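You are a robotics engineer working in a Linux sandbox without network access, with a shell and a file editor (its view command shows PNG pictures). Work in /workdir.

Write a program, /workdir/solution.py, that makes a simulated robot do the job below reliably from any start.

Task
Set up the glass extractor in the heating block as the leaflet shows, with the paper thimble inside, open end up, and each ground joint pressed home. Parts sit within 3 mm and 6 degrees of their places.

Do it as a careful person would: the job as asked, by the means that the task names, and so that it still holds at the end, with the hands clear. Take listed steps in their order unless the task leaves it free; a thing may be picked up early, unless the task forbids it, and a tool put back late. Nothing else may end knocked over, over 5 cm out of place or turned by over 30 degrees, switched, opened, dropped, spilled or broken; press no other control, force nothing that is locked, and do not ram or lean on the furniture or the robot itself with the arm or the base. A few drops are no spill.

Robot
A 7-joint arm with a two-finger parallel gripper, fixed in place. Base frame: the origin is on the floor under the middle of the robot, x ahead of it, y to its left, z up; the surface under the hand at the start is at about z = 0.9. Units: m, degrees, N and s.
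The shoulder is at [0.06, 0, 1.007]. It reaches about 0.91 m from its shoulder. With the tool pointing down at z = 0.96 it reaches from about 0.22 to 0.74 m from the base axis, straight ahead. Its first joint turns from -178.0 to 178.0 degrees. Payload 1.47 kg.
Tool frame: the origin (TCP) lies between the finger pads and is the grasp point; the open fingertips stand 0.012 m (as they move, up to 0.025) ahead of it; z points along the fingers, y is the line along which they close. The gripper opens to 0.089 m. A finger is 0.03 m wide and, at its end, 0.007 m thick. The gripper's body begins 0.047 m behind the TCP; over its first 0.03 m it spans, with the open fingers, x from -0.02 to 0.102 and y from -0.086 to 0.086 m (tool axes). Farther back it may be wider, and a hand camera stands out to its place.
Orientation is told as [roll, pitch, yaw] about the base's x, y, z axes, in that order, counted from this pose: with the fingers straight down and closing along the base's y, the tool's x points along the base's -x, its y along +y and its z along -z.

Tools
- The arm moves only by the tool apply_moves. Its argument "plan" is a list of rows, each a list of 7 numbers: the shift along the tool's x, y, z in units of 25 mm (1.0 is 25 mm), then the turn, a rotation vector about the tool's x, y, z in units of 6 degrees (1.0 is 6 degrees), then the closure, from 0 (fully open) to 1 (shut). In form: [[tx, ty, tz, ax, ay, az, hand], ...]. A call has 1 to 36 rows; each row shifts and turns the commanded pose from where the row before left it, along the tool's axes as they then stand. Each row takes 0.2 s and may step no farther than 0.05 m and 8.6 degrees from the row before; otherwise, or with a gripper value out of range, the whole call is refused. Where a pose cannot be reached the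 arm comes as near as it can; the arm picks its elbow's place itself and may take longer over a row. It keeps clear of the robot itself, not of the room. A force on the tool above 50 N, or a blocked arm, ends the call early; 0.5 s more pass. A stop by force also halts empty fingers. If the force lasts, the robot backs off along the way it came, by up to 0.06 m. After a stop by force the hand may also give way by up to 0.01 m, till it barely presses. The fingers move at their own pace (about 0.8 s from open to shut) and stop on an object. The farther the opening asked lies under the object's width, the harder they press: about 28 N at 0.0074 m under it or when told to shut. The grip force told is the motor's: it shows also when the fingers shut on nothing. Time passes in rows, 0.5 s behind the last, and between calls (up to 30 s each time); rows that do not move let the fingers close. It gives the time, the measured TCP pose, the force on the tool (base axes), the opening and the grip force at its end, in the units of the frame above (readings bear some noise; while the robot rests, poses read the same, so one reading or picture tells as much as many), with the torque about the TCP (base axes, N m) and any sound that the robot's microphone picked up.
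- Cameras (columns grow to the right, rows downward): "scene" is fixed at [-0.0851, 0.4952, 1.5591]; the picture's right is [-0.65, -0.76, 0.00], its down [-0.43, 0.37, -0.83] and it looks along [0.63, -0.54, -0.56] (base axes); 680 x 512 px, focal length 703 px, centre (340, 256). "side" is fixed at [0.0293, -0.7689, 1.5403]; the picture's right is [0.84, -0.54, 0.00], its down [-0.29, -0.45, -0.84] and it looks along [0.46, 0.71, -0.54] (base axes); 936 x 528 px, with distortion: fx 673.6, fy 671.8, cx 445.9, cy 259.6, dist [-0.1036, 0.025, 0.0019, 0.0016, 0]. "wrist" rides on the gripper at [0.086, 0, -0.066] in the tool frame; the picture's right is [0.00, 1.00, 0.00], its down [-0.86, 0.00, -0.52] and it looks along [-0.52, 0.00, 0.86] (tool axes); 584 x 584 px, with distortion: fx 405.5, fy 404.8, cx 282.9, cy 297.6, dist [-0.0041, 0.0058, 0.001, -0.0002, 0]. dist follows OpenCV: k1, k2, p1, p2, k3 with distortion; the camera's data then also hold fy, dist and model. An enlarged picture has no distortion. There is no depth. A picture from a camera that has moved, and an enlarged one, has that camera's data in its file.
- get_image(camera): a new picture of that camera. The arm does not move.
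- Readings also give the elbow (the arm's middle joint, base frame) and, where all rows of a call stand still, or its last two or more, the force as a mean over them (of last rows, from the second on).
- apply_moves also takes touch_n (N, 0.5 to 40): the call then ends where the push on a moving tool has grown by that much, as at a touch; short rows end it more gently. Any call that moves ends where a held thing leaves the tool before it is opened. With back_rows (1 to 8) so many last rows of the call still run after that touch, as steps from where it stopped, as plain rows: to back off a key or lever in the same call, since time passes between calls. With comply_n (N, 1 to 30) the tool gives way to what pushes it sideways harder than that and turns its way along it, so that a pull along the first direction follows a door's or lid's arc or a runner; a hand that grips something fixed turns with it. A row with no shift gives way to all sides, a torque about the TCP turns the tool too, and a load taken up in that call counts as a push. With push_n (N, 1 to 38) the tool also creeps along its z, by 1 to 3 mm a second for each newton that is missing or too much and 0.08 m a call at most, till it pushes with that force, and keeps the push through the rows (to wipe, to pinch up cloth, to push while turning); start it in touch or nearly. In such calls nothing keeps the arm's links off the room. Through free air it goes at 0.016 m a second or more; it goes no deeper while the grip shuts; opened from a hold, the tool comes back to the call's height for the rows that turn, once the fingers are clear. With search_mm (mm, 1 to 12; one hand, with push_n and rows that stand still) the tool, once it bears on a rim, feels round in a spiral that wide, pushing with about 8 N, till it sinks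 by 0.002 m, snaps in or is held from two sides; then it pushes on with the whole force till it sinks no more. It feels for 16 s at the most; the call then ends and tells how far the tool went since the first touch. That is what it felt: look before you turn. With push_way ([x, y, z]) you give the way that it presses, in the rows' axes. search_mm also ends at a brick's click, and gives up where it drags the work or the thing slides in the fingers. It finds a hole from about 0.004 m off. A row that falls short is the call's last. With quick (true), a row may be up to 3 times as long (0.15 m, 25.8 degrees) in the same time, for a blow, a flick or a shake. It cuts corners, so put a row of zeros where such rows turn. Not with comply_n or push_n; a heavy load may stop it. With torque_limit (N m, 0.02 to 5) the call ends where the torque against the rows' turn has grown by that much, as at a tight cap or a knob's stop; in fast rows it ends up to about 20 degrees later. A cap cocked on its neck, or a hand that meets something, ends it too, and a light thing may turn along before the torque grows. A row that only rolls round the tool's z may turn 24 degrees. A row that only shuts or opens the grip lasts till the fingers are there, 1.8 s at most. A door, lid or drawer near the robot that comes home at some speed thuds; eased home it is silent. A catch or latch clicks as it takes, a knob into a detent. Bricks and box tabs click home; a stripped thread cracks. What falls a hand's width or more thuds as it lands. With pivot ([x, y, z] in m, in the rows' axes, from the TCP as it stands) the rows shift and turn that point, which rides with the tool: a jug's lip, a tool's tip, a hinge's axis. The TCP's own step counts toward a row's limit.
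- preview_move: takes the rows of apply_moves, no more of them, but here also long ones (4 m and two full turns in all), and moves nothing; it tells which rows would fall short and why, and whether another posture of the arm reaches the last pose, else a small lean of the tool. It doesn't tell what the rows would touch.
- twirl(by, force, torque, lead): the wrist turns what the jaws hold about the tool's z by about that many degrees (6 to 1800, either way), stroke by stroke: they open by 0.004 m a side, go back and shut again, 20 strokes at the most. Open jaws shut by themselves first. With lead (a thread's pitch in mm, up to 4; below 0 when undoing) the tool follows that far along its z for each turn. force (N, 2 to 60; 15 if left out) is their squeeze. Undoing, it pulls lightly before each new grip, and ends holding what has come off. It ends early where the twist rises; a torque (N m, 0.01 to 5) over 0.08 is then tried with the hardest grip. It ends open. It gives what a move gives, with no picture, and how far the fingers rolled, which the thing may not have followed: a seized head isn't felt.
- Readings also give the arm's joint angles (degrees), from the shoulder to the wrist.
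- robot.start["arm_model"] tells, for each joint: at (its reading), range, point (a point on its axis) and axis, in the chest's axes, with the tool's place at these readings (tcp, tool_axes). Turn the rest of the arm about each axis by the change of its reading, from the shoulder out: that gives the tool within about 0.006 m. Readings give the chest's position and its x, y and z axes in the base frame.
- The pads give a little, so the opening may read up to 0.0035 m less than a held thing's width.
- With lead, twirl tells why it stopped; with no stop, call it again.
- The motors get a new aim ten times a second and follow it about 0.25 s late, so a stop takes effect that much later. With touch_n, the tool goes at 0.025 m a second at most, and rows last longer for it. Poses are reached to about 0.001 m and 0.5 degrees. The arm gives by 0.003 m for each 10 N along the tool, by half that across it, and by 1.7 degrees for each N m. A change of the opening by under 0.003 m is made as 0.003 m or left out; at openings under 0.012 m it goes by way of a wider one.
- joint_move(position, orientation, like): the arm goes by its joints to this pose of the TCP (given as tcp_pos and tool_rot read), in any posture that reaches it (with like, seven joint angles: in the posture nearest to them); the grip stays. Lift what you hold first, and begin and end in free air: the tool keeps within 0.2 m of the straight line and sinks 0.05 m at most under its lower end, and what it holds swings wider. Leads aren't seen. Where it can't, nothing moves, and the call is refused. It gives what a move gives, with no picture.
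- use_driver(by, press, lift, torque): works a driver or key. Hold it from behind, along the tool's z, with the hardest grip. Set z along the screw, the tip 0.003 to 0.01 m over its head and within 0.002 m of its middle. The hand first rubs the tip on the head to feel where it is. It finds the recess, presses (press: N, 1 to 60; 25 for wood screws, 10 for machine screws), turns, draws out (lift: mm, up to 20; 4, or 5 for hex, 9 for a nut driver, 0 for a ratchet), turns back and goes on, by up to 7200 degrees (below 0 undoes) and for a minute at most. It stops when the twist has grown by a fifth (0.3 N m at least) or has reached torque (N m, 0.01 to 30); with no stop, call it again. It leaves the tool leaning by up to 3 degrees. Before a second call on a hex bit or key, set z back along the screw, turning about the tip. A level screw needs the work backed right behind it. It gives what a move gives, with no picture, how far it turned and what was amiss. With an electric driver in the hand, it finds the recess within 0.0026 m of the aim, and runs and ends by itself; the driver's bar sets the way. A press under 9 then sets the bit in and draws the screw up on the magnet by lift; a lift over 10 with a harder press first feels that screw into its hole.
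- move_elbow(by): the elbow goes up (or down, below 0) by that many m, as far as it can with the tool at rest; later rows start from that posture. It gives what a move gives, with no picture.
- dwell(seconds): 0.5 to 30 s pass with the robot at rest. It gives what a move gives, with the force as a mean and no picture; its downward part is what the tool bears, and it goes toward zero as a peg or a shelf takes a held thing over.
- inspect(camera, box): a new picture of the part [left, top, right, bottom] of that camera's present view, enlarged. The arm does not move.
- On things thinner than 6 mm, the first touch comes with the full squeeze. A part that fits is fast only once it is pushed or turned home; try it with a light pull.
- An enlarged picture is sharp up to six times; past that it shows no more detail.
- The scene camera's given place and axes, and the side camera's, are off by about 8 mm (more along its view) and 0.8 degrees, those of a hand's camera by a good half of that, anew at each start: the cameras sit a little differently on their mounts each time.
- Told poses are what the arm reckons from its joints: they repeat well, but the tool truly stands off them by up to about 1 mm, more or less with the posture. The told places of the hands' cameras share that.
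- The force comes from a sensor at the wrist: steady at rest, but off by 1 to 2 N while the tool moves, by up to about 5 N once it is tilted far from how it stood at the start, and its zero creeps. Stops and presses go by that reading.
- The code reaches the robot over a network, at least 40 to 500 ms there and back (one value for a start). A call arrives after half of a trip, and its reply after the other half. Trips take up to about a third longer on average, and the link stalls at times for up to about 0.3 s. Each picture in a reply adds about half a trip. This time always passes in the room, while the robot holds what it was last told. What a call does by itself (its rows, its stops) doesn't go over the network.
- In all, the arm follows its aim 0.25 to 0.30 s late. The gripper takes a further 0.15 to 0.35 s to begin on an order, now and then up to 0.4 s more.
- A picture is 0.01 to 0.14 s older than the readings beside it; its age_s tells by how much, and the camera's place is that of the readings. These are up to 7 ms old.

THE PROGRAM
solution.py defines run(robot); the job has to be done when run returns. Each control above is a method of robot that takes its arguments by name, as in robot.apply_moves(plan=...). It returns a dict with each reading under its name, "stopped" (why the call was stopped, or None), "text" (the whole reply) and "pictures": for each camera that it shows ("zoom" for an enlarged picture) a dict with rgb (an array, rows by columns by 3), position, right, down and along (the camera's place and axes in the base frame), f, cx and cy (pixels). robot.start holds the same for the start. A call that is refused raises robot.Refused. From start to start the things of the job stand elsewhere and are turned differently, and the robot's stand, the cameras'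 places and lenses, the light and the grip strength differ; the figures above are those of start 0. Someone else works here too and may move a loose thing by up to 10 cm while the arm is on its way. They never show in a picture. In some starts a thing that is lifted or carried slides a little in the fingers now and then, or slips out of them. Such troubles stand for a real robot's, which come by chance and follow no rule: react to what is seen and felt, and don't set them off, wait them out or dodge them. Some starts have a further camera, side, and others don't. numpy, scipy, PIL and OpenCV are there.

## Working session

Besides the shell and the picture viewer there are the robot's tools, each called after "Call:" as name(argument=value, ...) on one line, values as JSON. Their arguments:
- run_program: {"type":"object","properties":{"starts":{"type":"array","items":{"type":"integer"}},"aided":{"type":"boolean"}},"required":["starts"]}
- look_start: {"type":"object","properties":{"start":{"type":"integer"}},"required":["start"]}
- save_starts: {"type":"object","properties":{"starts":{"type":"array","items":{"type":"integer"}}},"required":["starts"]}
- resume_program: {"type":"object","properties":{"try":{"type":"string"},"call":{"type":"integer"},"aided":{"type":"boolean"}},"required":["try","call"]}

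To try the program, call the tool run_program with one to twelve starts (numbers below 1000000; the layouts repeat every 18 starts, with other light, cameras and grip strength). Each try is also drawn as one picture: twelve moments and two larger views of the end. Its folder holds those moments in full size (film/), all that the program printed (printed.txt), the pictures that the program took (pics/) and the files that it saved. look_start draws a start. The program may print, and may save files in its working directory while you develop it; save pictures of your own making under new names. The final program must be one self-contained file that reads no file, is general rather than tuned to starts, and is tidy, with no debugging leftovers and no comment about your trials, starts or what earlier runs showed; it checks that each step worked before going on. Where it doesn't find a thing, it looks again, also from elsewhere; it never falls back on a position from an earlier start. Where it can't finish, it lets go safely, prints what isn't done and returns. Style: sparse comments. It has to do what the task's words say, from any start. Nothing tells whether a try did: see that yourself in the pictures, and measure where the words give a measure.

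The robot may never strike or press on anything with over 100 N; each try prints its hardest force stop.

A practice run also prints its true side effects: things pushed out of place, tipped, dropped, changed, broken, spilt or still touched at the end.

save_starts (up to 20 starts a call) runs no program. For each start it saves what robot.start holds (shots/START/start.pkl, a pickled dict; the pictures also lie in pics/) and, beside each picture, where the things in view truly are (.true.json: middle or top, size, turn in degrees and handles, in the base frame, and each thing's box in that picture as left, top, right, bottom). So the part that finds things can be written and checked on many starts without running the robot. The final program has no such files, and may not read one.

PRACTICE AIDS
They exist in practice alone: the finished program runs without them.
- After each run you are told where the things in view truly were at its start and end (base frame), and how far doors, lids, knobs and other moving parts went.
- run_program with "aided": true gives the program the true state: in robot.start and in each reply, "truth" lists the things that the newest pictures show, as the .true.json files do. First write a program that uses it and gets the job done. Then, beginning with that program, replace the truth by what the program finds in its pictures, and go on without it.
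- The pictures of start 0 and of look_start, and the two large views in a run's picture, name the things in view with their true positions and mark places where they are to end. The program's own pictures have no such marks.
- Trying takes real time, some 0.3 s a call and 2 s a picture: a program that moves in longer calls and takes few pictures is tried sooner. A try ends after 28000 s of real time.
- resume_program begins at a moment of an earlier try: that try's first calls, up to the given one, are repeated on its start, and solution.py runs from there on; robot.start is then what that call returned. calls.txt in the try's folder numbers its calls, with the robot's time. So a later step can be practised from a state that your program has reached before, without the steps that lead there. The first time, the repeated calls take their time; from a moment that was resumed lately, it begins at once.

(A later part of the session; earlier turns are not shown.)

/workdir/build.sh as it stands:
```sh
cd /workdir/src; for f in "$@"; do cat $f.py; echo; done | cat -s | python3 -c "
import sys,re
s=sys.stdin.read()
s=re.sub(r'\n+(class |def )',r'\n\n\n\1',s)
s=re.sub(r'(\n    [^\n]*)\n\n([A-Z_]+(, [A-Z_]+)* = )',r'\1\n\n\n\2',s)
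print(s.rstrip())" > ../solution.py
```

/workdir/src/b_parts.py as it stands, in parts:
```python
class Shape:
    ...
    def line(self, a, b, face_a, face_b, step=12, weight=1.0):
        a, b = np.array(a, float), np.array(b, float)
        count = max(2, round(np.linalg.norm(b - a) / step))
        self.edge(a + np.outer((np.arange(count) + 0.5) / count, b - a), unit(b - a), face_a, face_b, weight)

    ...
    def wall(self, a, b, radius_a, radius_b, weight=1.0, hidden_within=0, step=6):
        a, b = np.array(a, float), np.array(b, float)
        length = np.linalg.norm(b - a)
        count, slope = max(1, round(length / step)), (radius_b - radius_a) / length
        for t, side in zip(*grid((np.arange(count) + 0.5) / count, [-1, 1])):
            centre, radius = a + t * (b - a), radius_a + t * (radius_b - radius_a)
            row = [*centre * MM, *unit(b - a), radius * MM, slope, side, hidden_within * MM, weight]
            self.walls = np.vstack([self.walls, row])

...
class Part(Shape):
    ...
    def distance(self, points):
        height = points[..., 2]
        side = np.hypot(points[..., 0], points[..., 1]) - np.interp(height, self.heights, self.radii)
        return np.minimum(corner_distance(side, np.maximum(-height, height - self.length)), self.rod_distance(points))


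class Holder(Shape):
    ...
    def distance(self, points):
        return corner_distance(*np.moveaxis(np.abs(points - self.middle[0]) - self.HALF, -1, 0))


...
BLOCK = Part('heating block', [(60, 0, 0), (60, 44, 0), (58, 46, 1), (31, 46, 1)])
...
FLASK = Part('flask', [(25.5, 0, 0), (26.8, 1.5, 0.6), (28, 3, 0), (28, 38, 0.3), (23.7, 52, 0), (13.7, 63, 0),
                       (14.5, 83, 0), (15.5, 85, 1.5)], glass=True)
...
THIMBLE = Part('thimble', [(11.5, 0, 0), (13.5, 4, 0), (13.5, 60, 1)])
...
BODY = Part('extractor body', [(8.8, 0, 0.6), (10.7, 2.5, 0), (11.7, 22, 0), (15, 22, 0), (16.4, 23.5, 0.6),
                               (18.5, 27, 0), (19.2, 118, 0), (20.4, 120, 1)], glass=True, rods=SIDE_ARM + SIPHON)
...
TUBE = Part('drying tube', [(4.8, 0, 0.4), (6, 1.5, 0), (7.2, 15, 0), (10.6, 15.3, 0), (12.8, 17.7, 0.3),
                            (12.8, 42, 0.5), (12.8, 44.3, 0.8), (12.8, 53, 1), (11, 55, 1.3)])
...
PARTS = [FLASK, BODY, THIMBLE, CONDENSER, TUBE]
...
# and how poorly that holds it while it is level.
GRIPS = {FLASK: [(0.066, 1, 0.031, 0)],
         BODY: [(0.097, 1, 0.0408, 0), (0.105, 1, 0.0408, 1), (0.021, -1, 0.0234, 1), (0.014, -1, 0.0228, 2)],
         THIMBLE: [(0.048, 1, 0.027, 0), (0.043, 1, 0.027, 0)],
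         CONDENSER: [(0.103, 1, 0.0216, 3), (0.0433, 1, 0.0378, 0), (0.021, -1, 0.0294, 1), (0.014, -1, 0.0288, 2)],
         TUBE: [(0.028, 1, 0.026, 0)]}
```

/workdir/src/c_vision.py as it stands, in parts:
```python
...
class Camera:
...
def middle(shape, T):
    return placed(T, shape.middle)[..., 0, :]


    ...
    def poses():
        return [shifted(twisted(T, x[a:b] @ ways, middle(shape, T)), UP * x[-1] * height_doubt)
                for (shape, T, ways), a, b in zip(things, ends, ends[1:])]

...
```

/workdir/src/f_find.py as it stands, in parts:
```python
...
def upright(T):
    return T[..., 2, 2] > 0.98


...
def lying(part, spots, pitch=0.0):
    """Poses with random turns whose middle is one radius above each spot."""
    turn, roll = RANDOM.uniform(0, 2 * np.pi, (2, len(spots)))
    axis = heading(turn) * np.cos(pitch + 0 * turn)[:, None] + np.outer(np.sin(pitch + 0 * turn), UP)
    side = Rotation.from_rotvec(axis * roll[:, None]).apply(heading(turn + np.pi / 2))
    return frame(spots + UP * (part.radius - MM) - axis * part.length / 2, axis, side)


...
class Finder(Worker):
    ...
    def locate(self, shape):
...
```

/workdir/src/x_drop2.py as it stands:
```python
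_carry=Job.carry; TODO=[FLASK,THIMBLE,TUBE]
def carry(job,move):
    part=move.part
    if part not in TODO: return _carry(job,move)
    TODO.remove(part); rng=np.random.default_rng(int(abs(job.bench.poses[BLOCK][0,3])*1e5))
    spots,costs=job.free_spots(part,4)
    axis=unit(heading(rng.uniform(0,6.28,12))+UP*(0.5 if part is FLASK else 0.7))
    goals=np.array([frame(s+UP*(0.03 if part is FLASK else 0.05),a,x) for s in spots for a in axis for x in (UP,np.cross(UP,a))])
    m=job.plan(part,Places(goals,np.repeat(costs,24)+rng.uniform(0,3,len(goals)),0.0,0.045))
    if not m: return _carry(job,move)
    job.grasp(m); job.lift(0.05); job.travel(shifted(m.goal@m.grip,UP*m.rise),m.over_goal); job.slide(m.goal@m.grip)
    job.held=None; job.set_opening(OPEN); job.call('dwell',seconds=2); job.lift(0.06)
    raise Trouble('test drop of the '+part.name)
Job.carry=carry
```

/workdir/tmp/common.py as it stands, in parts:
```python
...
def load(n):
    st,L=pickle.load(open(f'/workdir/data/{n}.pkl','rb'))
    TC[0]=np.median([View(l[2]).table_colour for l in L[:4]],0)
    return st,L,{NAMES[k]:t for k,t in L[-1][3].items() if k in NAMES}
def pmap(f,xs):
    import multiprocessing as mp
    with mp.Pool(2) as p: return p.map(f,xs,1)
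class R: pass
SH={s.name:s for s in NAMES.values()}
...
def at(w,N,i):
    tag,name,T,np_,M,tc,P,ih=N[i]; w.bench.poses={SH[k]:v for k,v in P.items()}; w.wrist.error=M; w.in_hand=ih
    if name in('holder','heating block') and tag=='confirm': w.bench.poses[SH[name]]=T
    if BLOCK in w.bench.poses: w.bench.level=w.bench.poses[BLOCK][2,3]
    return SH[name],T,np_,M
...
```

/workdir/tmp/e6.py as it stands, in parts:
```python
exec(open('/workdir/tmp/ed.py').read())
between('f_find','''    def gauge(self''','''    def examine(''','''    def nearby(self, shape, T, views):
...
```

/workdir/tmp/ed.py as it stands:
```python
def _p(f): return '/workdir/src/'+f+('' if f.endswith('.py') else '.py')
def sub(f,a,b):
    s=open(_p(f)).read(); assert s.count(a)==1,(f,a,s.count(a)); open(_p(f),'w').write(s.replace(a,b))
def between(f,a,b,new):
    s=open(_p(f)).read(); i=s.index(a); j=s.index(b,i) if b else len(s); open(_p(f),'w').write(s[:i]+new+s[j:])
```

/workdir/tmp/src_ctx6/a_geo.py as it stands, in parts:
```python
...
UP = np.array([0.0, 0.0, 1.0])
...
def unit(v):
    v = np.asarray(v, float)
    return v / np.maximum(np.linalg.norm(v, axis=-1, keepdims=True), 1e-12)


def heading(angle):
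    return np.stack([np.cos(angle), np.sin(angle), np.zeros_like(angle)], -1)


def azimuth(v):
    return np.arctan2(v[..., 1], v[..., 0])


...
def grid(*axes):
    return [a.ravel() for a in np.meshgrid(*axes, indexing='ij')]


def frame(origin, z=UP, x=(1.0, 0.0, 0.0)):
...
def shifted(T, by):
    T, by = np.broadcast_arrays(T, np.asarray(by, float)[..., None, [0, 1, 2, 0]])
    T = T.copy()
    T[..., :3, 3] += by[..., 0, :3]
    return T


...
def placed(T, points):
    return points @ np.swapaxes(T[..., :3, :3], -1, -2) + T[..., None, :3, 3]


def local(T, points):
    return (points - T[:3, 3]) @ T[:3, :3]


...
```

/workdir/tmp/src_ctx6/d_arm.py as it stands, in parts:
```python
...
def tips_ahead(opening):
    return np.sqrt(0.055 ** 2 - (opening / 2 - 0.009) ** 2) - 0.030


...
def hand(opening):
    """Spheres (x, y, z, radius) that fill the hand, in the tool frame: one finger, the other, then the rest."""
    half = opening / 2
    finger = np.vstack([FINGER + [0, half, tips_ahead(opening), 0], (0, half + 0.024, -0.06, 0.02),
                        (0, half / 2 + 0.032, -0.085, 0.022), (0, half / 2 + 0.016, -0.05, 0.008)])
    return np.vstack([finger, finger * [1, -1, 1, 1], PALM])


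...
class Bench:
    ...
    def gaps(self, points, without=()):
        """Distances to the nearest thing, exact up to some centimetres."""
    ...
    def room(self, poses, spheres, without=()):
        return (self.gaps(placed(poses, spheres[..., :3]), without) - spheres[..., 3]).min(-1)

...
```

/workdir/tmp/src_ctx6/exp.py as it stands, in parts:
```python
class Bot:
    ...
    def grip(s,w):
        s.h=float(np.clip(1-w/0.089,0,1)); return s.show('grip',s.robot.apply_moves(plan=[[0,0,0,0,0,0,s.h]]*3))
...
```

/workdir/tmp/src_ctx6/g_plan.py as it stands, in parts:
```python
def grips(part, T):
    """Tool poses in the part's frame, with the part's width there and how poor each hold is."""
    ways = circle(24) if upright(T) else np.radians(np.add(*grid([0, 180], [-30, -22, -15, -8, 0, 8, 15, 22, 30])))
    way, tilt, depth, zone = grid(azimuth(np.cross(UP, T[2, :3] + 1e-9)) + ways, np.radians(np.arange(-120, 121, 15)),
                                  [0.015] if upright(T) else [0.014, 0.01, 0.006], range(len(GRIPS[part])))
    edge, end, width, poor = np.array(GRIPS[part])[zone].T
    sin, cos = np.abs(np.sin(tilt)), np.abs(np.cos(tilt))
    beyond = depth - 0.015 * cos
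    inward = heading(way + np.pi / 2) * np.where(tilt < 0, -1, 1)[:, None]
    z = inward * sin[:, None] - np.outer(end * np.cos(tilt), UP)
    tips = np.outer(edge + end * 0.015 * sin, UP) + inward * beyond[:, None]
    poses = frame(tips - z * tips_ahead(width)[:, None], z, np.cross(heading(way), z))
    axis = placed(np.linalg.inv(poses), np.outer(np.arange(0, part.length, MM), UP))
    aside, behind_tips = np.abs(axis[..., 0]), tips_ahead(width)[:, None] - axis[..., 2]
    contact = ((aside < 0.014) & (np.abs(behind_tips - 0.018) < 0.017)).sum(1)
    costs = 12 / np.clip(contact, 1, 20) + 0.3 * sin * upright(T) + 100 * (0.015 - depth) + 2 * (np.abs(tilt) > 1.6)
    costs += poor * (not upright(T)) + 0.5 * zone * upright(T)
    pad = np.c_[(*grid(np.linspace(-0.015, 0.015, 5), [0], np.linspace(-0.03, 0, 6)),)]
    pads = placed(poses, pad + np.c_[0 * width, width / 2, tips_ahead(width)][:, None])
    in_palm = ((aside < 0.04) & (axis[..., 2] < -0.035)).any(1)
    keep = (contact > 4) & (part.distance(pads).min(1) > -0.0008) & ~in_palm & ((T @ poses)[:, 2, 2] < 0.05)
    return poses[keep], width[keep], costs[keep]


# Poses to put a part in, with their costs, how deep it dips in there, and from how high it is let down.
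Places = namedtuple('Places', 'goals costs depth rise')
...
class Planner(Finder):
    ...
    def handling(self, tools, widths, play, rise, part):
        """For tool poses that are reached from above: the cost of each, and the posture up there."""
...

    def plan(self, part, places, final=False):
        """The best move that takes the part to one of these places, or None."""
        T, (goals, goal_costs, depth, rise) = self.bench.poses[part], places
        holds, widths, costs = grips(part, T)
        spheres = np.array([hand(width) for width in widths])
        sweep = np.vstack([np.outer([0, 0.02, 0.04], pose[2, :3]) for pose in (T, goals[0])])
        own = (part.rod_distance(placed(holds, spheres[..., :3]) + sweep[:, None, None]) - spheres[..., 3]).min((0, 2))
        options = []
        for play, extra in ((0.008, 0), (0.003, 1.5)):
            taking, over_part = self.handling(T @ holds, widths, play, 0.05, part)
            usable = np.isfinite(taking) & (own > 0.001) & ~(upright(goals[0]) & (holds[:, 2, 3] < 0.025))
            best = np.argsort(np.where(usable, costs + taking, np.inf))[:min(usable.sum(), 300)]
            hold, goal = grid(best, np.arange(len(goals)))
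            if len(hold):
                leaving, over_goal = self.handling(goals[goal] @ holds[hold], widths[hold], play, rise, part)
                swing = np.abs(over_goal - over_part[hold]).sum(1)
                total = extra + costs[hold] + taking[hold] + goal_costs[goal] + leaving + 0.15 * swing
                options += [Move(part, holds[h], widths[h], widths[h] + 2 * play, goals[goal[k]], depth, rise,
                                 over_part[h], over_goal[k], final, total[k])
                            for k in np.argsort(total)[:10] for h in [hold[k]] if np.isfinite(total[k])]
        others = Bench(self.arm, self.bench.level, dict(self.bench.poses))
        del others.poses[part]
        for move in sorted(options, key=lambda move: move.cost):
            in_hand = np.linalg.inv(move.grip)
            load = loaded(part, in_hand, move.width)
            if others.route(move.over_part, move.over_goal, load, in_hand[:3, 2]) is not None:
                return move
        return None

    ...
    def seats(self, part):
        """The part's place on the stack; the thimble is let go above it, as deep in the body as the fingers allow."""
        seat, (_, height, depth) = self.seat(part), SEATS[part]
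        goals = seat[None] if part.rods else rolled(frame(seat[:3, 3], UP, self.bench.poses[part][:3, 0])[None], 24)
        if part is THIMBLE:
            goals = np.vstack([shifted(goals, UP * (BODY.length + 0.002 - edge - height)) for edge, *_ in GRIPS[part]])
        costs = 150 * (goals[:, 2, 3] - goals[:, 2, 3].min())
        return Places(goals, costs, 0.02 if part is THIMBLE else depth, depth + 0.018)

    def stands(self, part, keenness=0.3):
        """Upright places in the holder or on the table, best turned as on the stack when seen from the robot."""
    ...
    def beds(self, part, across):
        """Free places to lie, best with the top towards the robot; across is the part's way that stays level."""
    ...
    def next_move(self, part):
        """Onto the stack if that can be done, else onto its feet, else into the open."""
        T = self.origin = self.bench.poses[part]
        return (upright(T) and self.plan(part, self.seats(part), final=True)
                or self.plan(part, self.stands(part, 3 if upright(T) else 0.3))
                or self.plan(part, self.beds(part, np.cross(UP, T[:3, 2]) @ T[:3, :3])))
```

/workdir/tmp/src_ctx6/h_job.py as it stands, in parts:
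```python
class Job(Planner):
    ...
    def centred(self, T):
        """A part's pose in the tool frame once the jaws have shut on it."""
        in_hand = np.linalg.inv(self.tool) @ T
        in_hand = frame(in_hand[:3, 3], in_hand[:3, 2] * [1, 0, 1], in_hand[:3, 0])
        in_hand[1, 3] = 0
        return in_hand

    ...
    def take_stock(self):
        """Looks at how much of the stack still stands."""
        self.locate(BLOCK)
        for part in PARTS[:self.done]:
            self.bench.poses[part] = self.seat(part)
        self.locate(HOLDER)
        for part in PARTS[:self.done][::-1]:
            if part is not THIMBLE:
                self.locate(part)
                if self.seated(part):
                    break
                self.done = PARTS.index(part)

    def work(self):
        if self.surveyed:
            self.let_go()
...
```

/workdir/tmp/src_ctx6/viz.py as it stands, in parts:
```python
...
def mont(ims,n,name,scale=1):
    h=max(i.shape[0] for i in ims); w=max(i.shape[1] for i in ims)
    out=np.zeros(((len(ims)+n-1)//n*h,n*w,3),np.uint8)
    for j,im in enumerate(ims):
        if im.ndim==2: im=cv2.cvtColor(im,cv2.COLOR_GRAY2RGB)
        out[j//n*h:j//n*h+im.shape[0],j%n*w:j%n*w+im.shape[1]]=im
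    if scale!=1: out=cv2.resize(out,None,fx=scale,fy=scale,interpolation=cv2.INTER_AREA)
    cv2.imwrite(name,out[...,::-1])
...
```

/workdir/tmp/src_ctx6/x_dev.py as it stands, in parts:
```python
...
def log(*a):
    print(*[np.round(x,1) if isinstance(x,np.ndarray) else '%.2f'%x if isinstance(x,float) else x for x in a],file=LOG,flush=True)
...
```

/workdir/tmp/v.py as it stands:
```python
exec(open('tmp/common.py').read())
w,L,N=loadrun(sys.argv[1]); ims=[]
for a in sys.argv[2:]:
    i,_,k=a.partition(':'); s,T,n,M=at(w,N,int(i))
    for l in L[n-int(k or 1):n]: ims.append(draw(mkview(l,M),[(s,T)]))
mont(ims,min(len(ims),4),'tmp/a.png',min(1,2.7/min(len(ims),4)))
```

View /workdir/runs/030_start2/film.png

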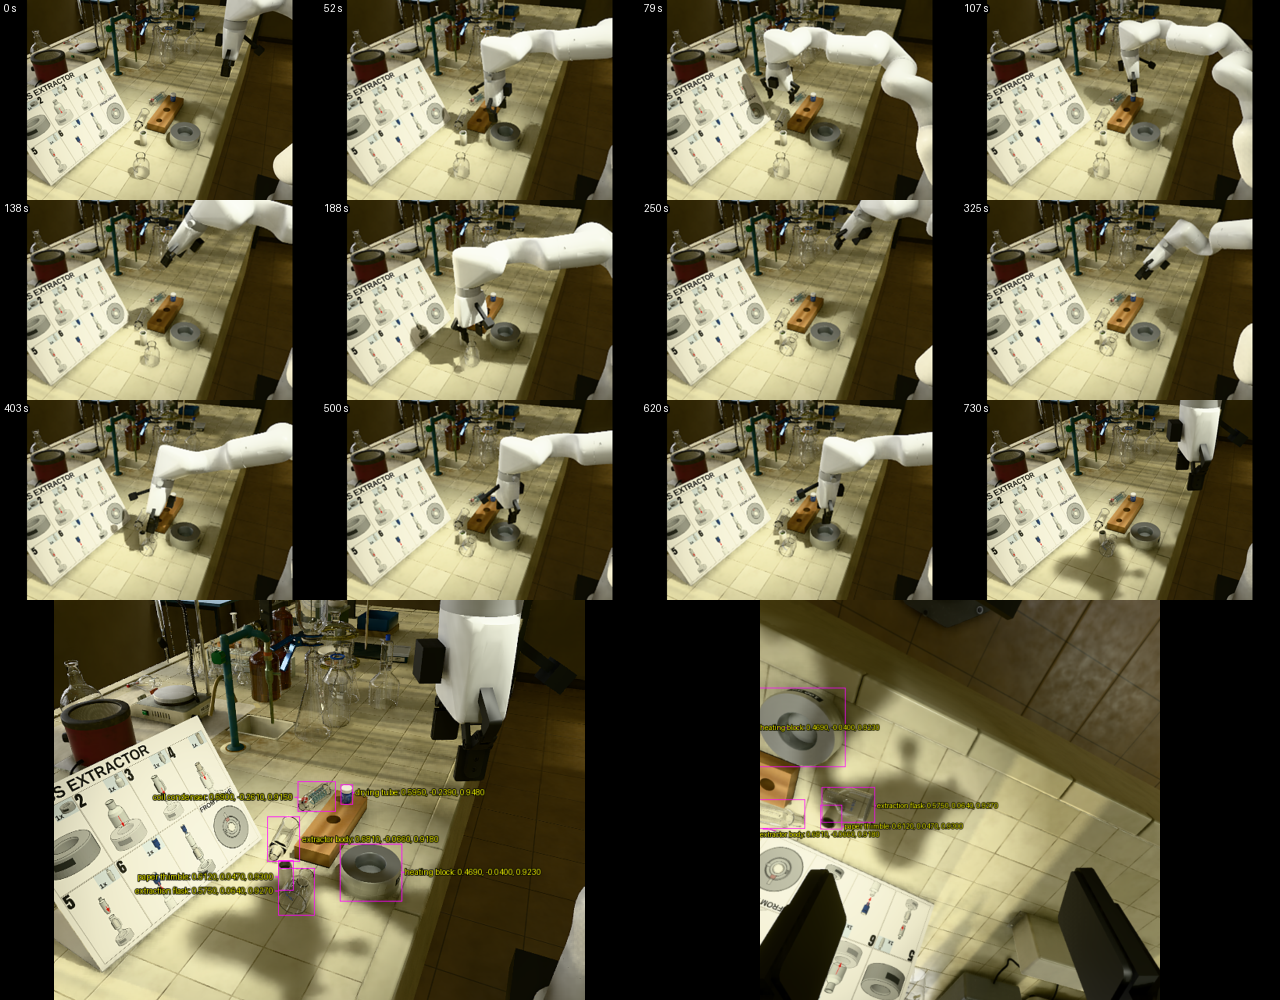

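```bash
cd /workdir; python3 tmp/v.py 030_start2 23:2 25 31 37 41:2 && cp tmp/a.png tmp/b.png && python3 tmp/v.py 030_start12 20:2 24:2
```

```text
(no output)
```

View /workdir/tmp/b.png

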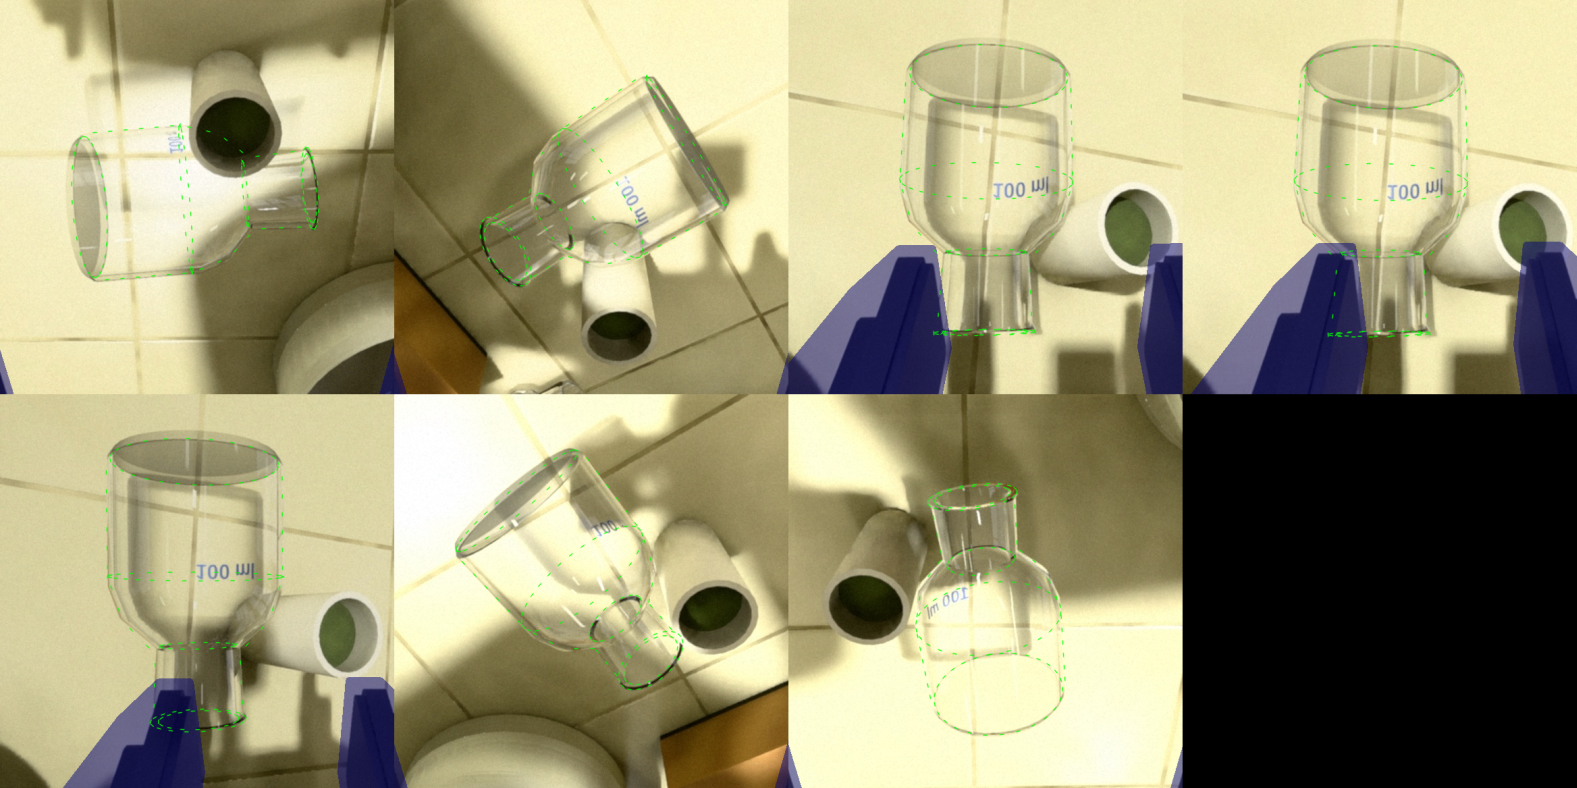

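View /workdir/tmp/a.png

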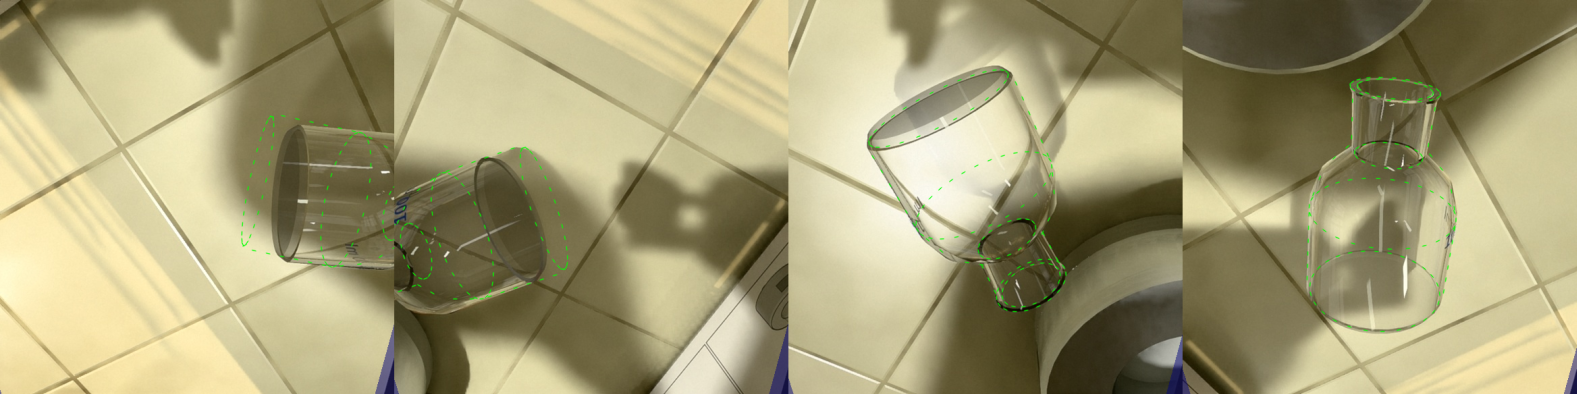

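```bash
cd /workdir; cat > tmp/e7.py <<'EOF'
exec(open('/workdir/tmp/ed.py').read())
sub('b_parts','''{FLASK: [(0.066, 1, 0.031, 0)],''','''{FLASK: [(0.066, 1, 0.031, 0), (0.02, 1, 0.056, 0), (0.006, 1, 0.056, 0), (0.04, -1, 0.056, 0)],''')
sub('h_job','''                self.done = PARTS.index(part)
''','''                self.done = PARTS.index(part)
        for part in PARTS[self.done + 1:]:
            self.locate(part)
''')
sub('h_job','''how much of the stack still stands."""''','''how much of the stack still stands, and where the other parts are."""''')
EOF
python3 tmp/e7.py; cat > tmp/t75.py <<'EOF'
# can fallen parts be gripped?
exec(open('tmp/common.py').read())
import glob,collections
WANT=[SH[k] for k in SH if k.split()[-1] in sys.argv[1].split(',')]
def one(run):
    r=R(); r.start,_,N=pickle.load(open(run,'rb')); w=Job(r); w.note=lambda *a:None; out=[]; rng=np.random.default_rng(1)
    for s in WANT:
        i=[i for i,x in enumerate(N) if x[0]=='move' and x[1]==s.name][0]; at(w,N,i); home=middle(s,w.bench.poses[s]); blk=w.bench.poses[BLOCK][:3,3]
        for k in range(int(sys.argv[2])):
            w.bench.poses.pop(s,None); w.vacated=[home]
            while 1:
                spot=home+(blk-home)*rng.uniform(0,1.1)+rng.normal(size=3)*0.05; spot[2]=w.bench.level+0.001
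                T=lying(s,spot[None])[0]
                g=w.bench.gaps(placed(T,s.skin)+UP*0.0)
                sk=placed(T,s.skin); g=min(sh.distance(local(P,sk)).min() for sh,P in w.bench.poses.items())
                if g>0 and (k%2 or g<0.004): break
            w.bench.poses[s]=T; t0=time.time(); m=w.next_move(s)
            out.append((s.name,'touch' if g<0.004 else 'free','none' if not m else 'stand' if upright(m.goal) else 'bed',time.time()-t0,run,i,T,m and (m.cost,m.width)))
    return out
A=sum(pmap(one,sorted(glob.glob('/workdir/runs/02[68]*/log.pkl'))),[])
print(sorted(collections.Counter(a[:3] for a in A).items()),np.mean([a[3] for a in A]))
pickle.dump(A,open('tmp/t75.pkl','wb'))
EOF
time python3 tmp/t75.py flask,thimble,tube 4
```

```text
[(('drying tube', 'free', 'bed'), 5), (('drying tube', 'free', 'none'), 3), (('drying tube', 'free', 'stand'), 17), (('drying tube', 'touch', 'bed'), 4), (('drying tube', 'touch', 'none'), 22), (('drying tube', 'touch', 'stand'), 9), (('flask', 'free', 'bed'), 1), (('flask', 'free', 'stand'), 27), (('flask', 'touch', 'bed'), 1), (('flask', 'touch', 'stand'), 31), (('thimble', 'free', 'bed'), 5), (('thimble', 'free', 'none'), 2), (('thimble', 'free', 'stand'), 20), (('thimble', 'touch', 'bed'), 3), (('thimble', 'touch', 'none'), 19), (('thimble', 'touch', 'stand'), 11)] 2.1629080070389644
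real	3m22.256s
user	6m11.565s
sys	0m16.944s
```

```bash
cd /workdir; cat > tmp/e8.py <<'EOF'
exec(open('/workdir/tmp/ed.py').read())
sub('b_parts','''[(0.048, 1, 0.027, 0), (0.043, 1, 0.027, 0)],''','''[(0.048, 1, 0.027, 0), (0.043, 1, 0.027, 0), (0.02, 1, 0.027, 0), (0.025, -1, 0.027, 0)],''')
sub('b_parts','''TUBE: [(0.028, 1, 0.026, 0)]}''','''TUBE: [(0.028, 1, 0.026, 0), (0.03, -1, 0.026, 1)]}''')
sub('g_plan','''            goals = np.vstack([shifted(goals, UP * (BODY.length + 0.002 - edge - height)) for edge, *_ in GRIPS[part]])
''','''            goals = np.vstack([shifted(goals, UP * (BODY.length + 0.002 - grip[0] - height)) for grip in GRIPS[part][:2]])
''')
sub('g_plan','''# Poses to put a part in''','''def end_grips(part, T):
    """Like grips, but from end to end, for a short part that lies close along something."""
    tilt, aside, way = grid(np.radians([-30, -15, 0, 15, 30]), [-0.008, -0.004, 0, 0.004, 0.008], [-UP, UP][0][2:].repeat(2) * [1, -1])
    z = heading(azimuth(-T[2, :3]) + tilt)
    x = np.cross(np.outer(way, UP), z)
    poses = frame(part.middle + x * aside[:, None] + z * (0.006 - tips_ahead(part.length)), z, x)
    return poses, np.full(len(poses), part.length), 2 + 100 * np.abs(aside)


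# Poses to put a part in''')
sub('g_plan','''[-UP, UP][0][2:].repeat(2) * [1, -1])''','''[-1, 1])''')
sub('g_plan','''    def plan(self, part, places, final=False):''','''    def plan(self, part, places, final=False, grips=side_grips):''')
sub('g_plan','''def grips(part, T):''','''def side_grips(part, T):''')
sub('g_plan','''"""Like grips, but from end to end,''','''"""Grips from end to end,''')
between('g_plan','''        return (upright(T) and self.plan(''',None,'''        level = np.cross(UP, T[:3, 2]) @ T[:3, :3]
        return (upright(T) and self.plan(part, self.seats(part), final=True)
                or self.plan(part, self.stands(part, 3 if upright(T) else 0.3))
                or self.plan(part, self.beds(part, level))
                or part in (THIMBLE, TUBE) and self.plan(part, self.beds(part, level), grips=end_grips))
''')
sub('h_job','''        in_hand = frame(in_hand[:3, 3], in_hand[:3, 2] * [1, 0, 1], in_hand[:3, 0])
        in_hand[1, 3] = 0
''','''        if abs(in_hand[1, 2]) < 0.7:
            in_hand = frame(in_hand[:3, 3] * [1, 0, 1], in_hand[:3, 2] * [1, 0, 1], in_hand[:3, 0])
''')
EOF
python3 tmp/e8.py; sed -i "s/'stand' if upright(m.goal) else 'bed'/'stand' if upright(m.goal) else 'bed' if m.width<0.05 else 'ends'/" tmp/t75.py; time python3 tmp/t75.py thimble,tube 4
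```

```text
[(('drying tube', 'free', 'bed'), 7), (('drying tube', 'free', 'ends'), 1), (('drying tube', 'free', 'stand'), 14), (('drying tube', 'touch', 'bed'), 10), (('drying tube', 'touch', 'ends'), 6), (('drying tube', 'touch', 'none'), 13), (('drying tube', 'touch', 'stand'), 9), (('thimble', 'free', 'bed'), 7), (('thimble', 'free', 'ends'), 1), (('thimble', 'free', 'stand'), 22), (('thimble', 'touch', 'bed'), 16), (('thimble', 'touch', 'ends'), 3), (('thimble', 'touch', 'none'), 3), (('thimble', 'touch', 'stand'), 8)] 2.2390584985415143
real	2m20.813s
user	4m20.767s
sys	0m6.663s
```

```bash
cd /workdir; cat > tmp/t76.py <<'EOF'
exec(open('tmp/common.py').read())
A=[a for a in pickle.load(open('tmp/t75.pkl','rb')) if a[2]=='none']; ims=[]
for a in A:
    r=R(); r.start,_,N=pickle.load(open(a[4],'rb')); w=Job(r); at(w,N,a[5]); s=SH[a[0]]; T=a[6]; w.bench.poses[s]=T; c=middle(s,T)
    g=np.stack(np.meshgrid(np.linspace(-.15,.15,200),np.linspace(-.15,.15,200),[0]),-1)[:,:,0]+c*[1,1,0]
    im=np.zeros((200,200,3),np.uint8)
    for z in (0.013,0.04,0.08,0.15,0.25):
        d=w.bench.gaps(g+UP*(w.bench.level+z),[s]); im[d<0]+=np.uint8(45)
    im[s.distance(local(T,g+UP*c[2]))<0]=(0,255,0); u=-unit(c*[1,1,0]); cv2.line(im,(100,100),(int(100+90*u[0]),int(100+90*u[1])),(255,0,0))
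    cv2.putText(im,'%.2f'%np.hypot(*c[:2]),(5,15),0,0.5,(255,255,0)); im[0]=im[:,0]=99; ims.append(im)
mont(ims,8,'tmp/a.png',1)
EOF
python3 tmp/t76.py
```

```text
(no output)
```

View /workdir/tmp/a.png

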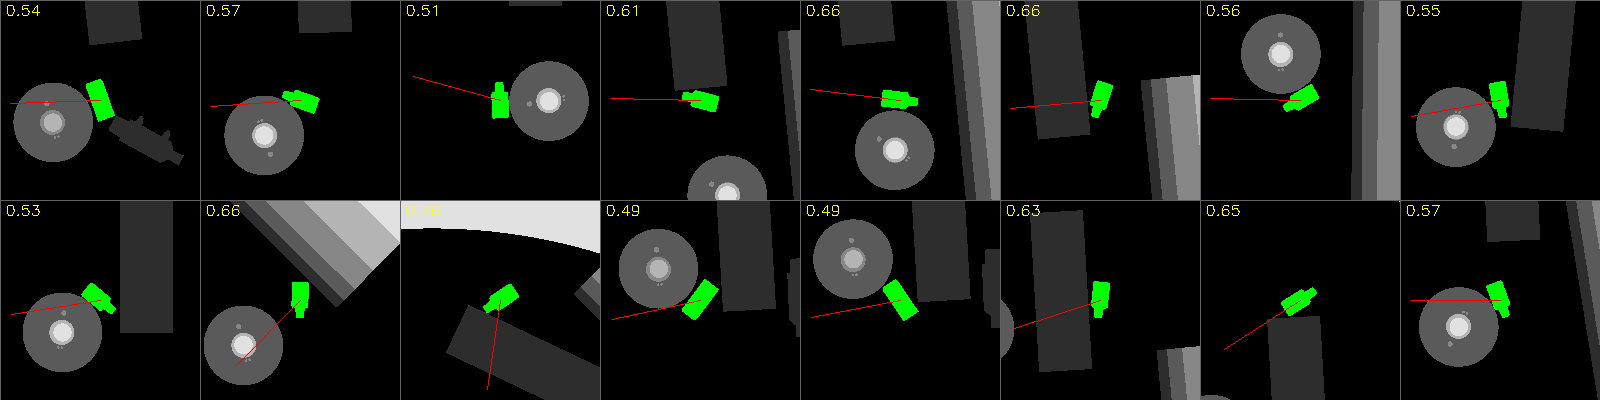

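```bash
cd /workdir; cat > tmp/e9.py <<'EOF'
exec(open('/workdir/tmp/ed.py').read())
between('g_plan','''    tilt, aside, way = grid(''','''# Poses to put a part in''','''    tilt, aside, depth, way = grid(np.radians(np.arange(-45, 46, 15)), [-0.008, 0, 0.008], [0.007, 0.003], [-1, 1])
    z = heading(azimuth(-T[2, :3]) + tilt)
    x = np.cross(np.outer(way, UP), z)
    poses = frame(part.middle + x * aside[:, None] + z * (depth - tips_ahead(part.length))[:, None], z, x)
    return poses, np.full(len(poses), part.length), 3 + 100 * (np.abs(aside) - depth)


''')
EOF
python3 tmp/e9.py; cat > tmp/t77.py <<'EOF'
exec(open('tmp/common.py').read())
A=[a for a in pickle.load(open('tmp/t75.pkl','rb')) if a[2]=='none']
def one(a):
    r=R(); r.start,_,N=pickle.load(open(a[4],'rb')); w=Job(r); at(w,N,a[5]); s=SH[a[0]]; T=a[6]; w.bench.poses[s]=w.origin=T
    H,W,C=end_grips(s,T); room=w.bench.room(T@H,hand(W[0]+0.006),[s]); c,_=w.handling(T@H,W,0.003,0.05,s)
    m=w.plan(s,w.beds(s,np.cross(UP,T[:3,2])@T[:3,:3]),grips=end_grips)
    return '%s room %.1f n%d feasible %d %s'%(s.name,room.max()*1000,(room>0.0015).sum(),np.isfinite(c).sum(),m and round(m.cost,1))
print('\n'.join(pmap(one,A)))
EOF
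python3 tmp/t77.py
```

```text
thimble room -6.5 n0 feasible 0 None
drying tube room 1.2 n0 feasible 0 None
drying tube room 5.1 n3 feasible 2 11.2
drying tube room -2.2 n0 feasible 0 None
drying tube room 7.2 n6 feasible 2 11.5
drying tube room -2.5 n0 feasible 0 None
drying tube room 5.1 n4 feasible 2 None
drying tube room -8.5 n0 feasible 0 None
drying tube room -10.2 n0 feasible 0 None
drying tube room -1.9 n0 feasible 0 None
drying tube room -11.6 n0 feasible 0 None
thimble room -4.0 n0 feasible 0 None
thimble room -6.9 n0 feasible 0 None
drying tube room 4.4 n6 feasible 0 None
drying tube room 1.1 n0 feasible 0 None
drying tube room 5.1 n1 feasible 0 None
```

```bash
cd /workdir; cat >> src/x_drop2.py <<'EOF'
_next=Job.next_move; ENDS=[THIMBLE,TUBE]
def next_move(job,part):
    T=job.origin=job.bench.poses[part]
    if part in ENDS and not upright(T):
        ENDS.remove(part); m=job.plan(part,job.beds(part,np.cross(UP,T[:3,2])@T[:3,:3]),grips=end_grips)
        if m: return m
    return _next(job,part)
Job.next_move=next_move
EOF
bash build.sh a_geo b_parts c_vision d_arm e_robot f_find g_plan h_job x_dev x_drop2; python3 -c "import solution"
```

```text
(no output)
```

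Call:
run_program(starts=[2,12,4,19], aided=true)

```text
start 2: the program ran to its end; ended at 2286 s after 1258 calls; force stops 0; side effects: none; picture: runs/031_start2/film.png
truly, at the start (base frame, m): heating block middle [0.469, -0.04, 0.923], turned -84.0 degrees; extraction flask middle [0.552, 0.178, 0.942], turned 158.0 degrees; paper thimble middle [0.609, 0.048, 0.93], turned 4.0 degrees; extractor body middle [0.681, -0.066, 0.918], turned 8.0 degrees; coil condenser middle [0.69, -0.261, 0.915], turned -14.0 degrees; drying tube middle [0.595, -0.239, 0.948], turned -90.0 degrees; glassware holder middle [0.595, -0.159, 0.918], turned -90.0 degrees
truly, at the end (base frame, m): heating block middle [0.469, -0.04, 0.923], turned -84.0 degrees; extraction flask middle [0.468, -0.04, 0.956], turned 117.0 degrees; paper thimble middle [0.467, -0.039, 1.041], turned -60.0 degrees; extractor body middle [0.468, -0.043, 1.037], turned -84.0 degrees; coil condenser middle [0.48, -0.038, 1.135], turned -84.0 degrees; drying tube middle [0.468, -0.04, 1.207], turned -142.0 degrees
truly, parts that move: jet pump knob turns from 0 (shut) to 180 (open) degrees: 0 at the start, 0 to 0 on the way, 0 at the end
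Setback: test drop of the flask.
Setback: the flask is nowhere to be seen.
Setback: the flask is nowhere to be seen.
Setback: the flask is nowhere to be seen.
Setback: test drop of the thimble.
Setback: the thimble is no longer in its place.
Setback: test drop of the drying tube.
The extractor is set up.

start 12: the program ran to its end; ended at 1888 s after 1231 calls; force stops 0; side effects: none; picture: runs/031_start12/film.png
truly, at the start (base frame, m): heating block middle [0.538, 0.044, 0.923], turned -129.0 degrees; extraction flask middle [0.612, 0.22, 0.942], turned -130.0 degrees; paper thimble middle [0.489, 0.353, 0.93], turned -126.0 degrees; extractor body middle [0.594, -0.3, 0.918], turned 139.0 degrees; coil condenser middle [0.46, -0.175, 0.915], turned 40.0 degrees; drying tube middle [0.514, -0.32, 0.948], turned -105.0 degrees; glassware holder middle [0.534, -0.243, 0.918], turned -105.0 degrees
truly, at the end (base frame, m): heating block middle [0.589, 0.052, 0.923], turned -127.0 degrees; extraction flask middle [0.589, 0.052, 0.956], turned -34.0 degrees; paper thimble middle [0.589, 0.052, 1.041], turned -86.0 degrees; extractor body middle [0.586, 0.049, 1.037], turned -128.0 degrees; coil condenser middle [0.598, 0.044, 1.135], turned -128.0 degrees; drying tube middle [0.589, 0.052, 1.207], turned 152.0 degrees
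truly, parts that move: jet pump knob turns from 0 (shut) to 180 (open) degrees: 0 at the start, 0 to 0 on the way, 0 at the end
Setback: the label on the block cannot be read.
Setback: the flask slipped out of the fingers.
Setback: the extractor body slipped out of the fingers.
Setback: test drop of the thimble.
Setback: the thimble is nowhere to be seen.
Setback: the thimble slipped out of the fingers.
Setback: test drop of the drying tube.
The extractor is set up.

start 4: the program ran to its end; ended at 1382 s after 698 calls; force stops 0; side effects: none; picture: runs/031_start4/film.png
truly, at the start (base frame, m): heating block middle [0.412, -0.156, 0.923], turned -95.0 degrees; extraction flask middle [0.541, 0.031, 0.942], turned -99.0 degrees; paper thimble middle [0.597, 0.161, 0.93], turned -41.0 degrees; extractor body middle [0.526, 0.147, 0.918], turned 179.0 degrees; coil condenser middle [0.638, -0.112, 0.915], turned -3.0 degrees; drying tube middle [0.538, -0.292, 0.948], turned -93.0 degrees; glassware holder middle [0.543, -0.212, 0.918], turned -93.0 degrees
truly, at the end (base frame, m): heating block middle [0.426, -0.242, 0.923], turned -104.0 degrees; extraction flask middle [0.425, -0.242, 0.956], turned -176.0 degrees; paper thimble middle [0.427, -0.242, 1.041], turned 134.0 degrees; extractor body middle [0.424, -0.246, 1.037], turned -112.0 degrees; coil condenser middle [0.437, -0.246, 1.135], turned -109.0 degrees; drying tube middle [0.425, -0.242, 1.207], turned 152.0 degrees
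Setback: test drop of the flask.
Setback: test drop of the thimble.
Setback: test drop of the drying tube.
The extractor is set up.

start 19: the program ran to its end; ended at 1012 s after 642 calls; force stops 0; side effects: none; picture: runs/031_start19/film.png
truly, at the start (base frame, m): heating block middle [0.476, -0.062, 0.923], turned 96.0 degrees; extraction flask middle [0.554, 0.327, 0.942], turned -40.0 degrees; paper thimble middle [0.54, 0.184, 0.93], turned 21.0 degrees; extractor body middle [0.628, 0.093, 0.918], turned -32.0 degrees; coil condenser middle [0.522, 0.051, 0.915], turned -48.0 degrees; drying tube middle [0.616, -0.258, 0.948], turned -85.0 degrees; glassware holder middle [0.609, -0.179, 0.918], turned -85.0 degrees
truly, at the end (base frame, m): heating block middle [0.476, -0.062, 0.923], turned 96.0 degrees; extraction flask middle [0.477, -0.062, 0.956], turned -95.0 degrees; paper thimble middle [0.478, -0.06, 1.041], turned 135.0 degrees; extractor body middle [0.476, -0.058, 1.037], turned 96.0 degrees; coil condenser middle [0.464, -0.064, 1.135], turned 97.0 degrees; drying tube middle [0.477, -0.062, 1.207], turned -164.0 degrees
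truly, parts that move: jet pump knob turns from 0 (shut) to 180 (open) degrees: 0 at the start, 0 to 0 on the way, 0 at the end
Setback: test drop of the flask.
Setback: test drop of the thimble.
Setback: test drop of the drying tube.
The extractor is set up.
```

```bash
cd /workdir; grep -E "block|calibrated|trouble" runs/031_start4/log.txt | cut -c1-170; echo; grep -nE "(confirm|move) (body|condenser)" runs/031_start4/log.txt | cut -c1-150; echo; head -32 runs/031_start12/log.txt | cut -c1-150
```

```text
0 t22 p16 survey block e[5.6 4.6 0. ] dyaw -26.8 tilt 0.0/0 0.65
7 t72 p20 calibrated block e[ 0.   0.6 -0.7] dyaw 0.0 tilt 0.0/0 0
13 t128 p33 align block e[ 0.   0.6 -0.7] dyaw 0.0 tilt 0.0/0 scene 0.78 0.86 0.94 [ -9.5  -2.6 -11.6] [ 0.1 -0.  -0.4]
14 t128 p36 align block e[ 0.   0.6 -0.7] dyaw 0.0 tilt 0.0/0 side 0.73 0.81 0.88 [ -3.9  -1.2 -10.1] [ 0.3 -0.1 -0. ]
17 t185 p39 trouble block  test drop of the flask
18 t191 p41 confirm block e[-17.9  87.2  -0.7] dyaw 9.0 tilt 0.0/0 -0.27
19 t214 p57 candidate block e[-0.1  0.9 -0.7] dyaw 55.6 tilt 0.0/0 0.66 [6.6 2.1 2.  1.9]
20 t232 p59 confirm block e[-0.   0.4 -0.7] dyaw 55.6 tilt 0.0/0 2.04
53 t643 p130 trouble block  test drop of the thimble
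54 t660 p132 confirm block e[ 0.1  0.3 -0.7] dyaw 0.0 tilt 0.0/0 2.03
85 t1077 p204 trouble block  test drop of the drying tube
86 t1096 p206 confirm block e[ 0.   0.4 -0.7] dyaw 0.5 tilt 0.0/0 1.77

10:9 t86 p24 confirm body e[ 0.3 -0.6 -0.9] dyaw 0.4 tilt 89.2/89 1.16
11:10 t97 p26 confirm condenser e[-0.2 -0.1 -1.1] dyaw 1.5 tilt 90.4/90 2.07
24:22 t264 p67 confirm body e[-0.2  0.2 -0.1] dyaw -0.2 tilt 88.9/89 1.00
26:24 t287 p71 confirm condenser e[-0.5 -0.1 -1.4] dyaw 3.1 tilt 90.9/90 2.02
43:39 t470 p108 confirm body e[ 0.   0.1 -0.2] dyaw 0.0 tilt 88.7/89 1.17
44:40 t470 p108 move body  a60^ s121 w41 c2.6 to [ 0.548 -0.127  0.913]
50:45 t532 p119 confirm body e[-0.  -0.3 -0.7] dyaw -0.3 tilt 0.0/0 2.71
51:46 t532 p119 move body  a0v s120 w41 c1.3 to [ 0.426 -0.241  0.976]
57:50 t588 p127 confirm body e[ 0.2  0.7 -0.7] dyaw -0.0 tilt 0.0/0 2.17
64:56 t716 p142 confirm body e[ 0.2  0.4 -0.7] dyaw 0.4 tilt 0.0/0 2.22
65:57 t729 p144 confirm condenser e[-0.  -0.1 -0.5] dyaw 2.1 tilt 90.5/90 2.11
76:67 t850 p174 confirm condenser e[-0.5  0.2 -1. ] dyaw 0.1 tilt 89.8/90 2.13
77:68 t850 p174 move condenser  a90^ s118 w22 c5.9 to [ 0.542 -0.212  0.913]
84:74 t919 p188 confirm condenser e[-0.   0.5 -0.2] dyaw 0.3 tilt 0.0/0 2.04
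85:75 t919 p188 move condenser  a0v s127 w22 c1.5 to [ 0.426 -0.241  1.074]
90:79 t979 p196 confirm condenser e[ 0.7  0.2 -2.2] dyaw -0.1 tilt 0.0/0 2.09
91:80 t979 p196 move condenser  a0v s127 w22 c1.3 to [ 0.427 -0.242  1.074]
95:82 t1027 p201 confirm condenser e[ 0.5  0.3 -1.2] dyaw 0.4 tilt 0.0/0 2.09
102:88 t1170 p216 confirm condenser e[ 0.4  0.2 -1.2] dyaw 0.7 tilt 0.0/0 2.02

0 t12 p16 survey block e[-3.8  5.5  0. ] dyaw 62.6 tilt 0.0/0 0.59
1 t12 p16 survey holder e[-0.8  5.7  0. ] dyaw 0.7 tilt 0.0/0 1.08
2 t12 p16 survey leaflet e[-3.6  5.5  0. ] tilt 0.0/0 1.00
3 t12 p16 survey condenser e[-3.2 -0.8 12.1] dyaw -178.1 tilt 87.6/90 0.67
4 t12 p16 survey flask e[-1.7  2.9  0.7] tilt 0.0/0 0.49
5 t12 p16 survey thimble e[-2.8  2.5  0.2] tilt 0.0/0 0.51
6 t12 p16 survey body e[3.7 2.7 6.5] dyaw -2.2 tilt 90.9/89 0.46
7 t83 p28 trouble block  the label on the block cannot be read
8 t94 p44 survey block e[1.7 1.3 0.5] dyaw 135.2 tilt 0.0/0 0.67
9 t94 p44 survey holder e[ 2.  -0.1  0.5] dyaw 0.6 tilt 0.0/0 1.17
10 t94 p44 survey leaflet e[2.5 1.3 0.5] tilt 0.0/0 1.02
11 t94 p44 survey condenser e[ 0.2  0.6 -1.1] dyaw -5.0 tilt 87.9/90 0.67
12 t94 p44 survey flask e[-0.1  0.2  1.1] tilt 0.0/0 0.48
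13 t94 p44 survey thimble e[-0.4  0.3  0.6] tilt 0.0/0 0.51
14 t94 p44 survey body e[ 4.1 -2.1  5.8] dyaw -177.9 tilt 90.1/89 0.46
15 t137 p48 calibrated block e[1.4 1.2 1. ] dyaw 0.0 tilt 0.0/0 0
16 t146 p50 confirm holder e[ 2.3 -0.2  1. ] dyaw 0.1 tilt 0.0/0 2.00
17 t153 p52 confirm body e[1.9 0.2 1. ] dyaw -0.1 tilt 88.8/89 1.25
18 t159 p54 confirm condenser e[ 2.1 -0.1  0.6] dyaw 3.0 tilt 91.0/90 2.23
19 t171 p56 confirm thimble e[0.4 0.5 1. ] tilt 0.0/0 2.01
20 t183 p58 confirm tube e[ 1.2 -0.6  1.5] tilt 0.0/0 1.71
21 t187 p61 align block e[1.4 1.2 1. ] dyaw 0.0 tilt 0.0/0 scene 0.74 1.01 1.00 [-7.7  2.  -6.3] [ 0.1  0.4 -0.9]
22 t187 p64 align block e[1.4 1.2 1. ] dyaw 0.0 tilt 0.0/0 side 0.79 0.96 1.11 [-4.7  7.   1.9] [-0.   0.4 -0.6]
23 t197 p66 confirm flask e[0.9 0.8 1.5] tilt 0.0/0 2.31
24 t215 p67 hover flask e[0.9 0.8 1.5] tilt 0.0/0 0.46
   #124 z 0.9916 F [-0.8, 0.1, 0.6] M [-0.01, -0.09, -0.01] w 0.0300 28.20
   #126 jm like off 6 [ 40.  10.   1. 102. -34.  80. -86.] [34.0, 10.0, 7.1, 100.9, -33.8, 81.0, -85.4] the held thing left the tool; the commanded po
25 t225 p67 trouble block  the flask slipped out of the fingers
   #128 touch_n=10 z 1.0732 F [-0.9, 0.2, 0.9] M [0.06, -0.05, 0.05] w 0.0000 18.00 stopped in row 4: the held thing left the tool; the commanded pose
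26 t237 p69 confirm block e[1.4 1.1 1. ] dyaw 0.0 tilt 0.0/0 2.33
27 t259 p75 confirm holder e[2.3 1.  1. ] dyaw 0.2 tilt 0.0/0 1.94
28 t263 p77 confirm body e[2.1 0.3 0.8] dyaw 0.2 tilt 88.6/89 1.52
```

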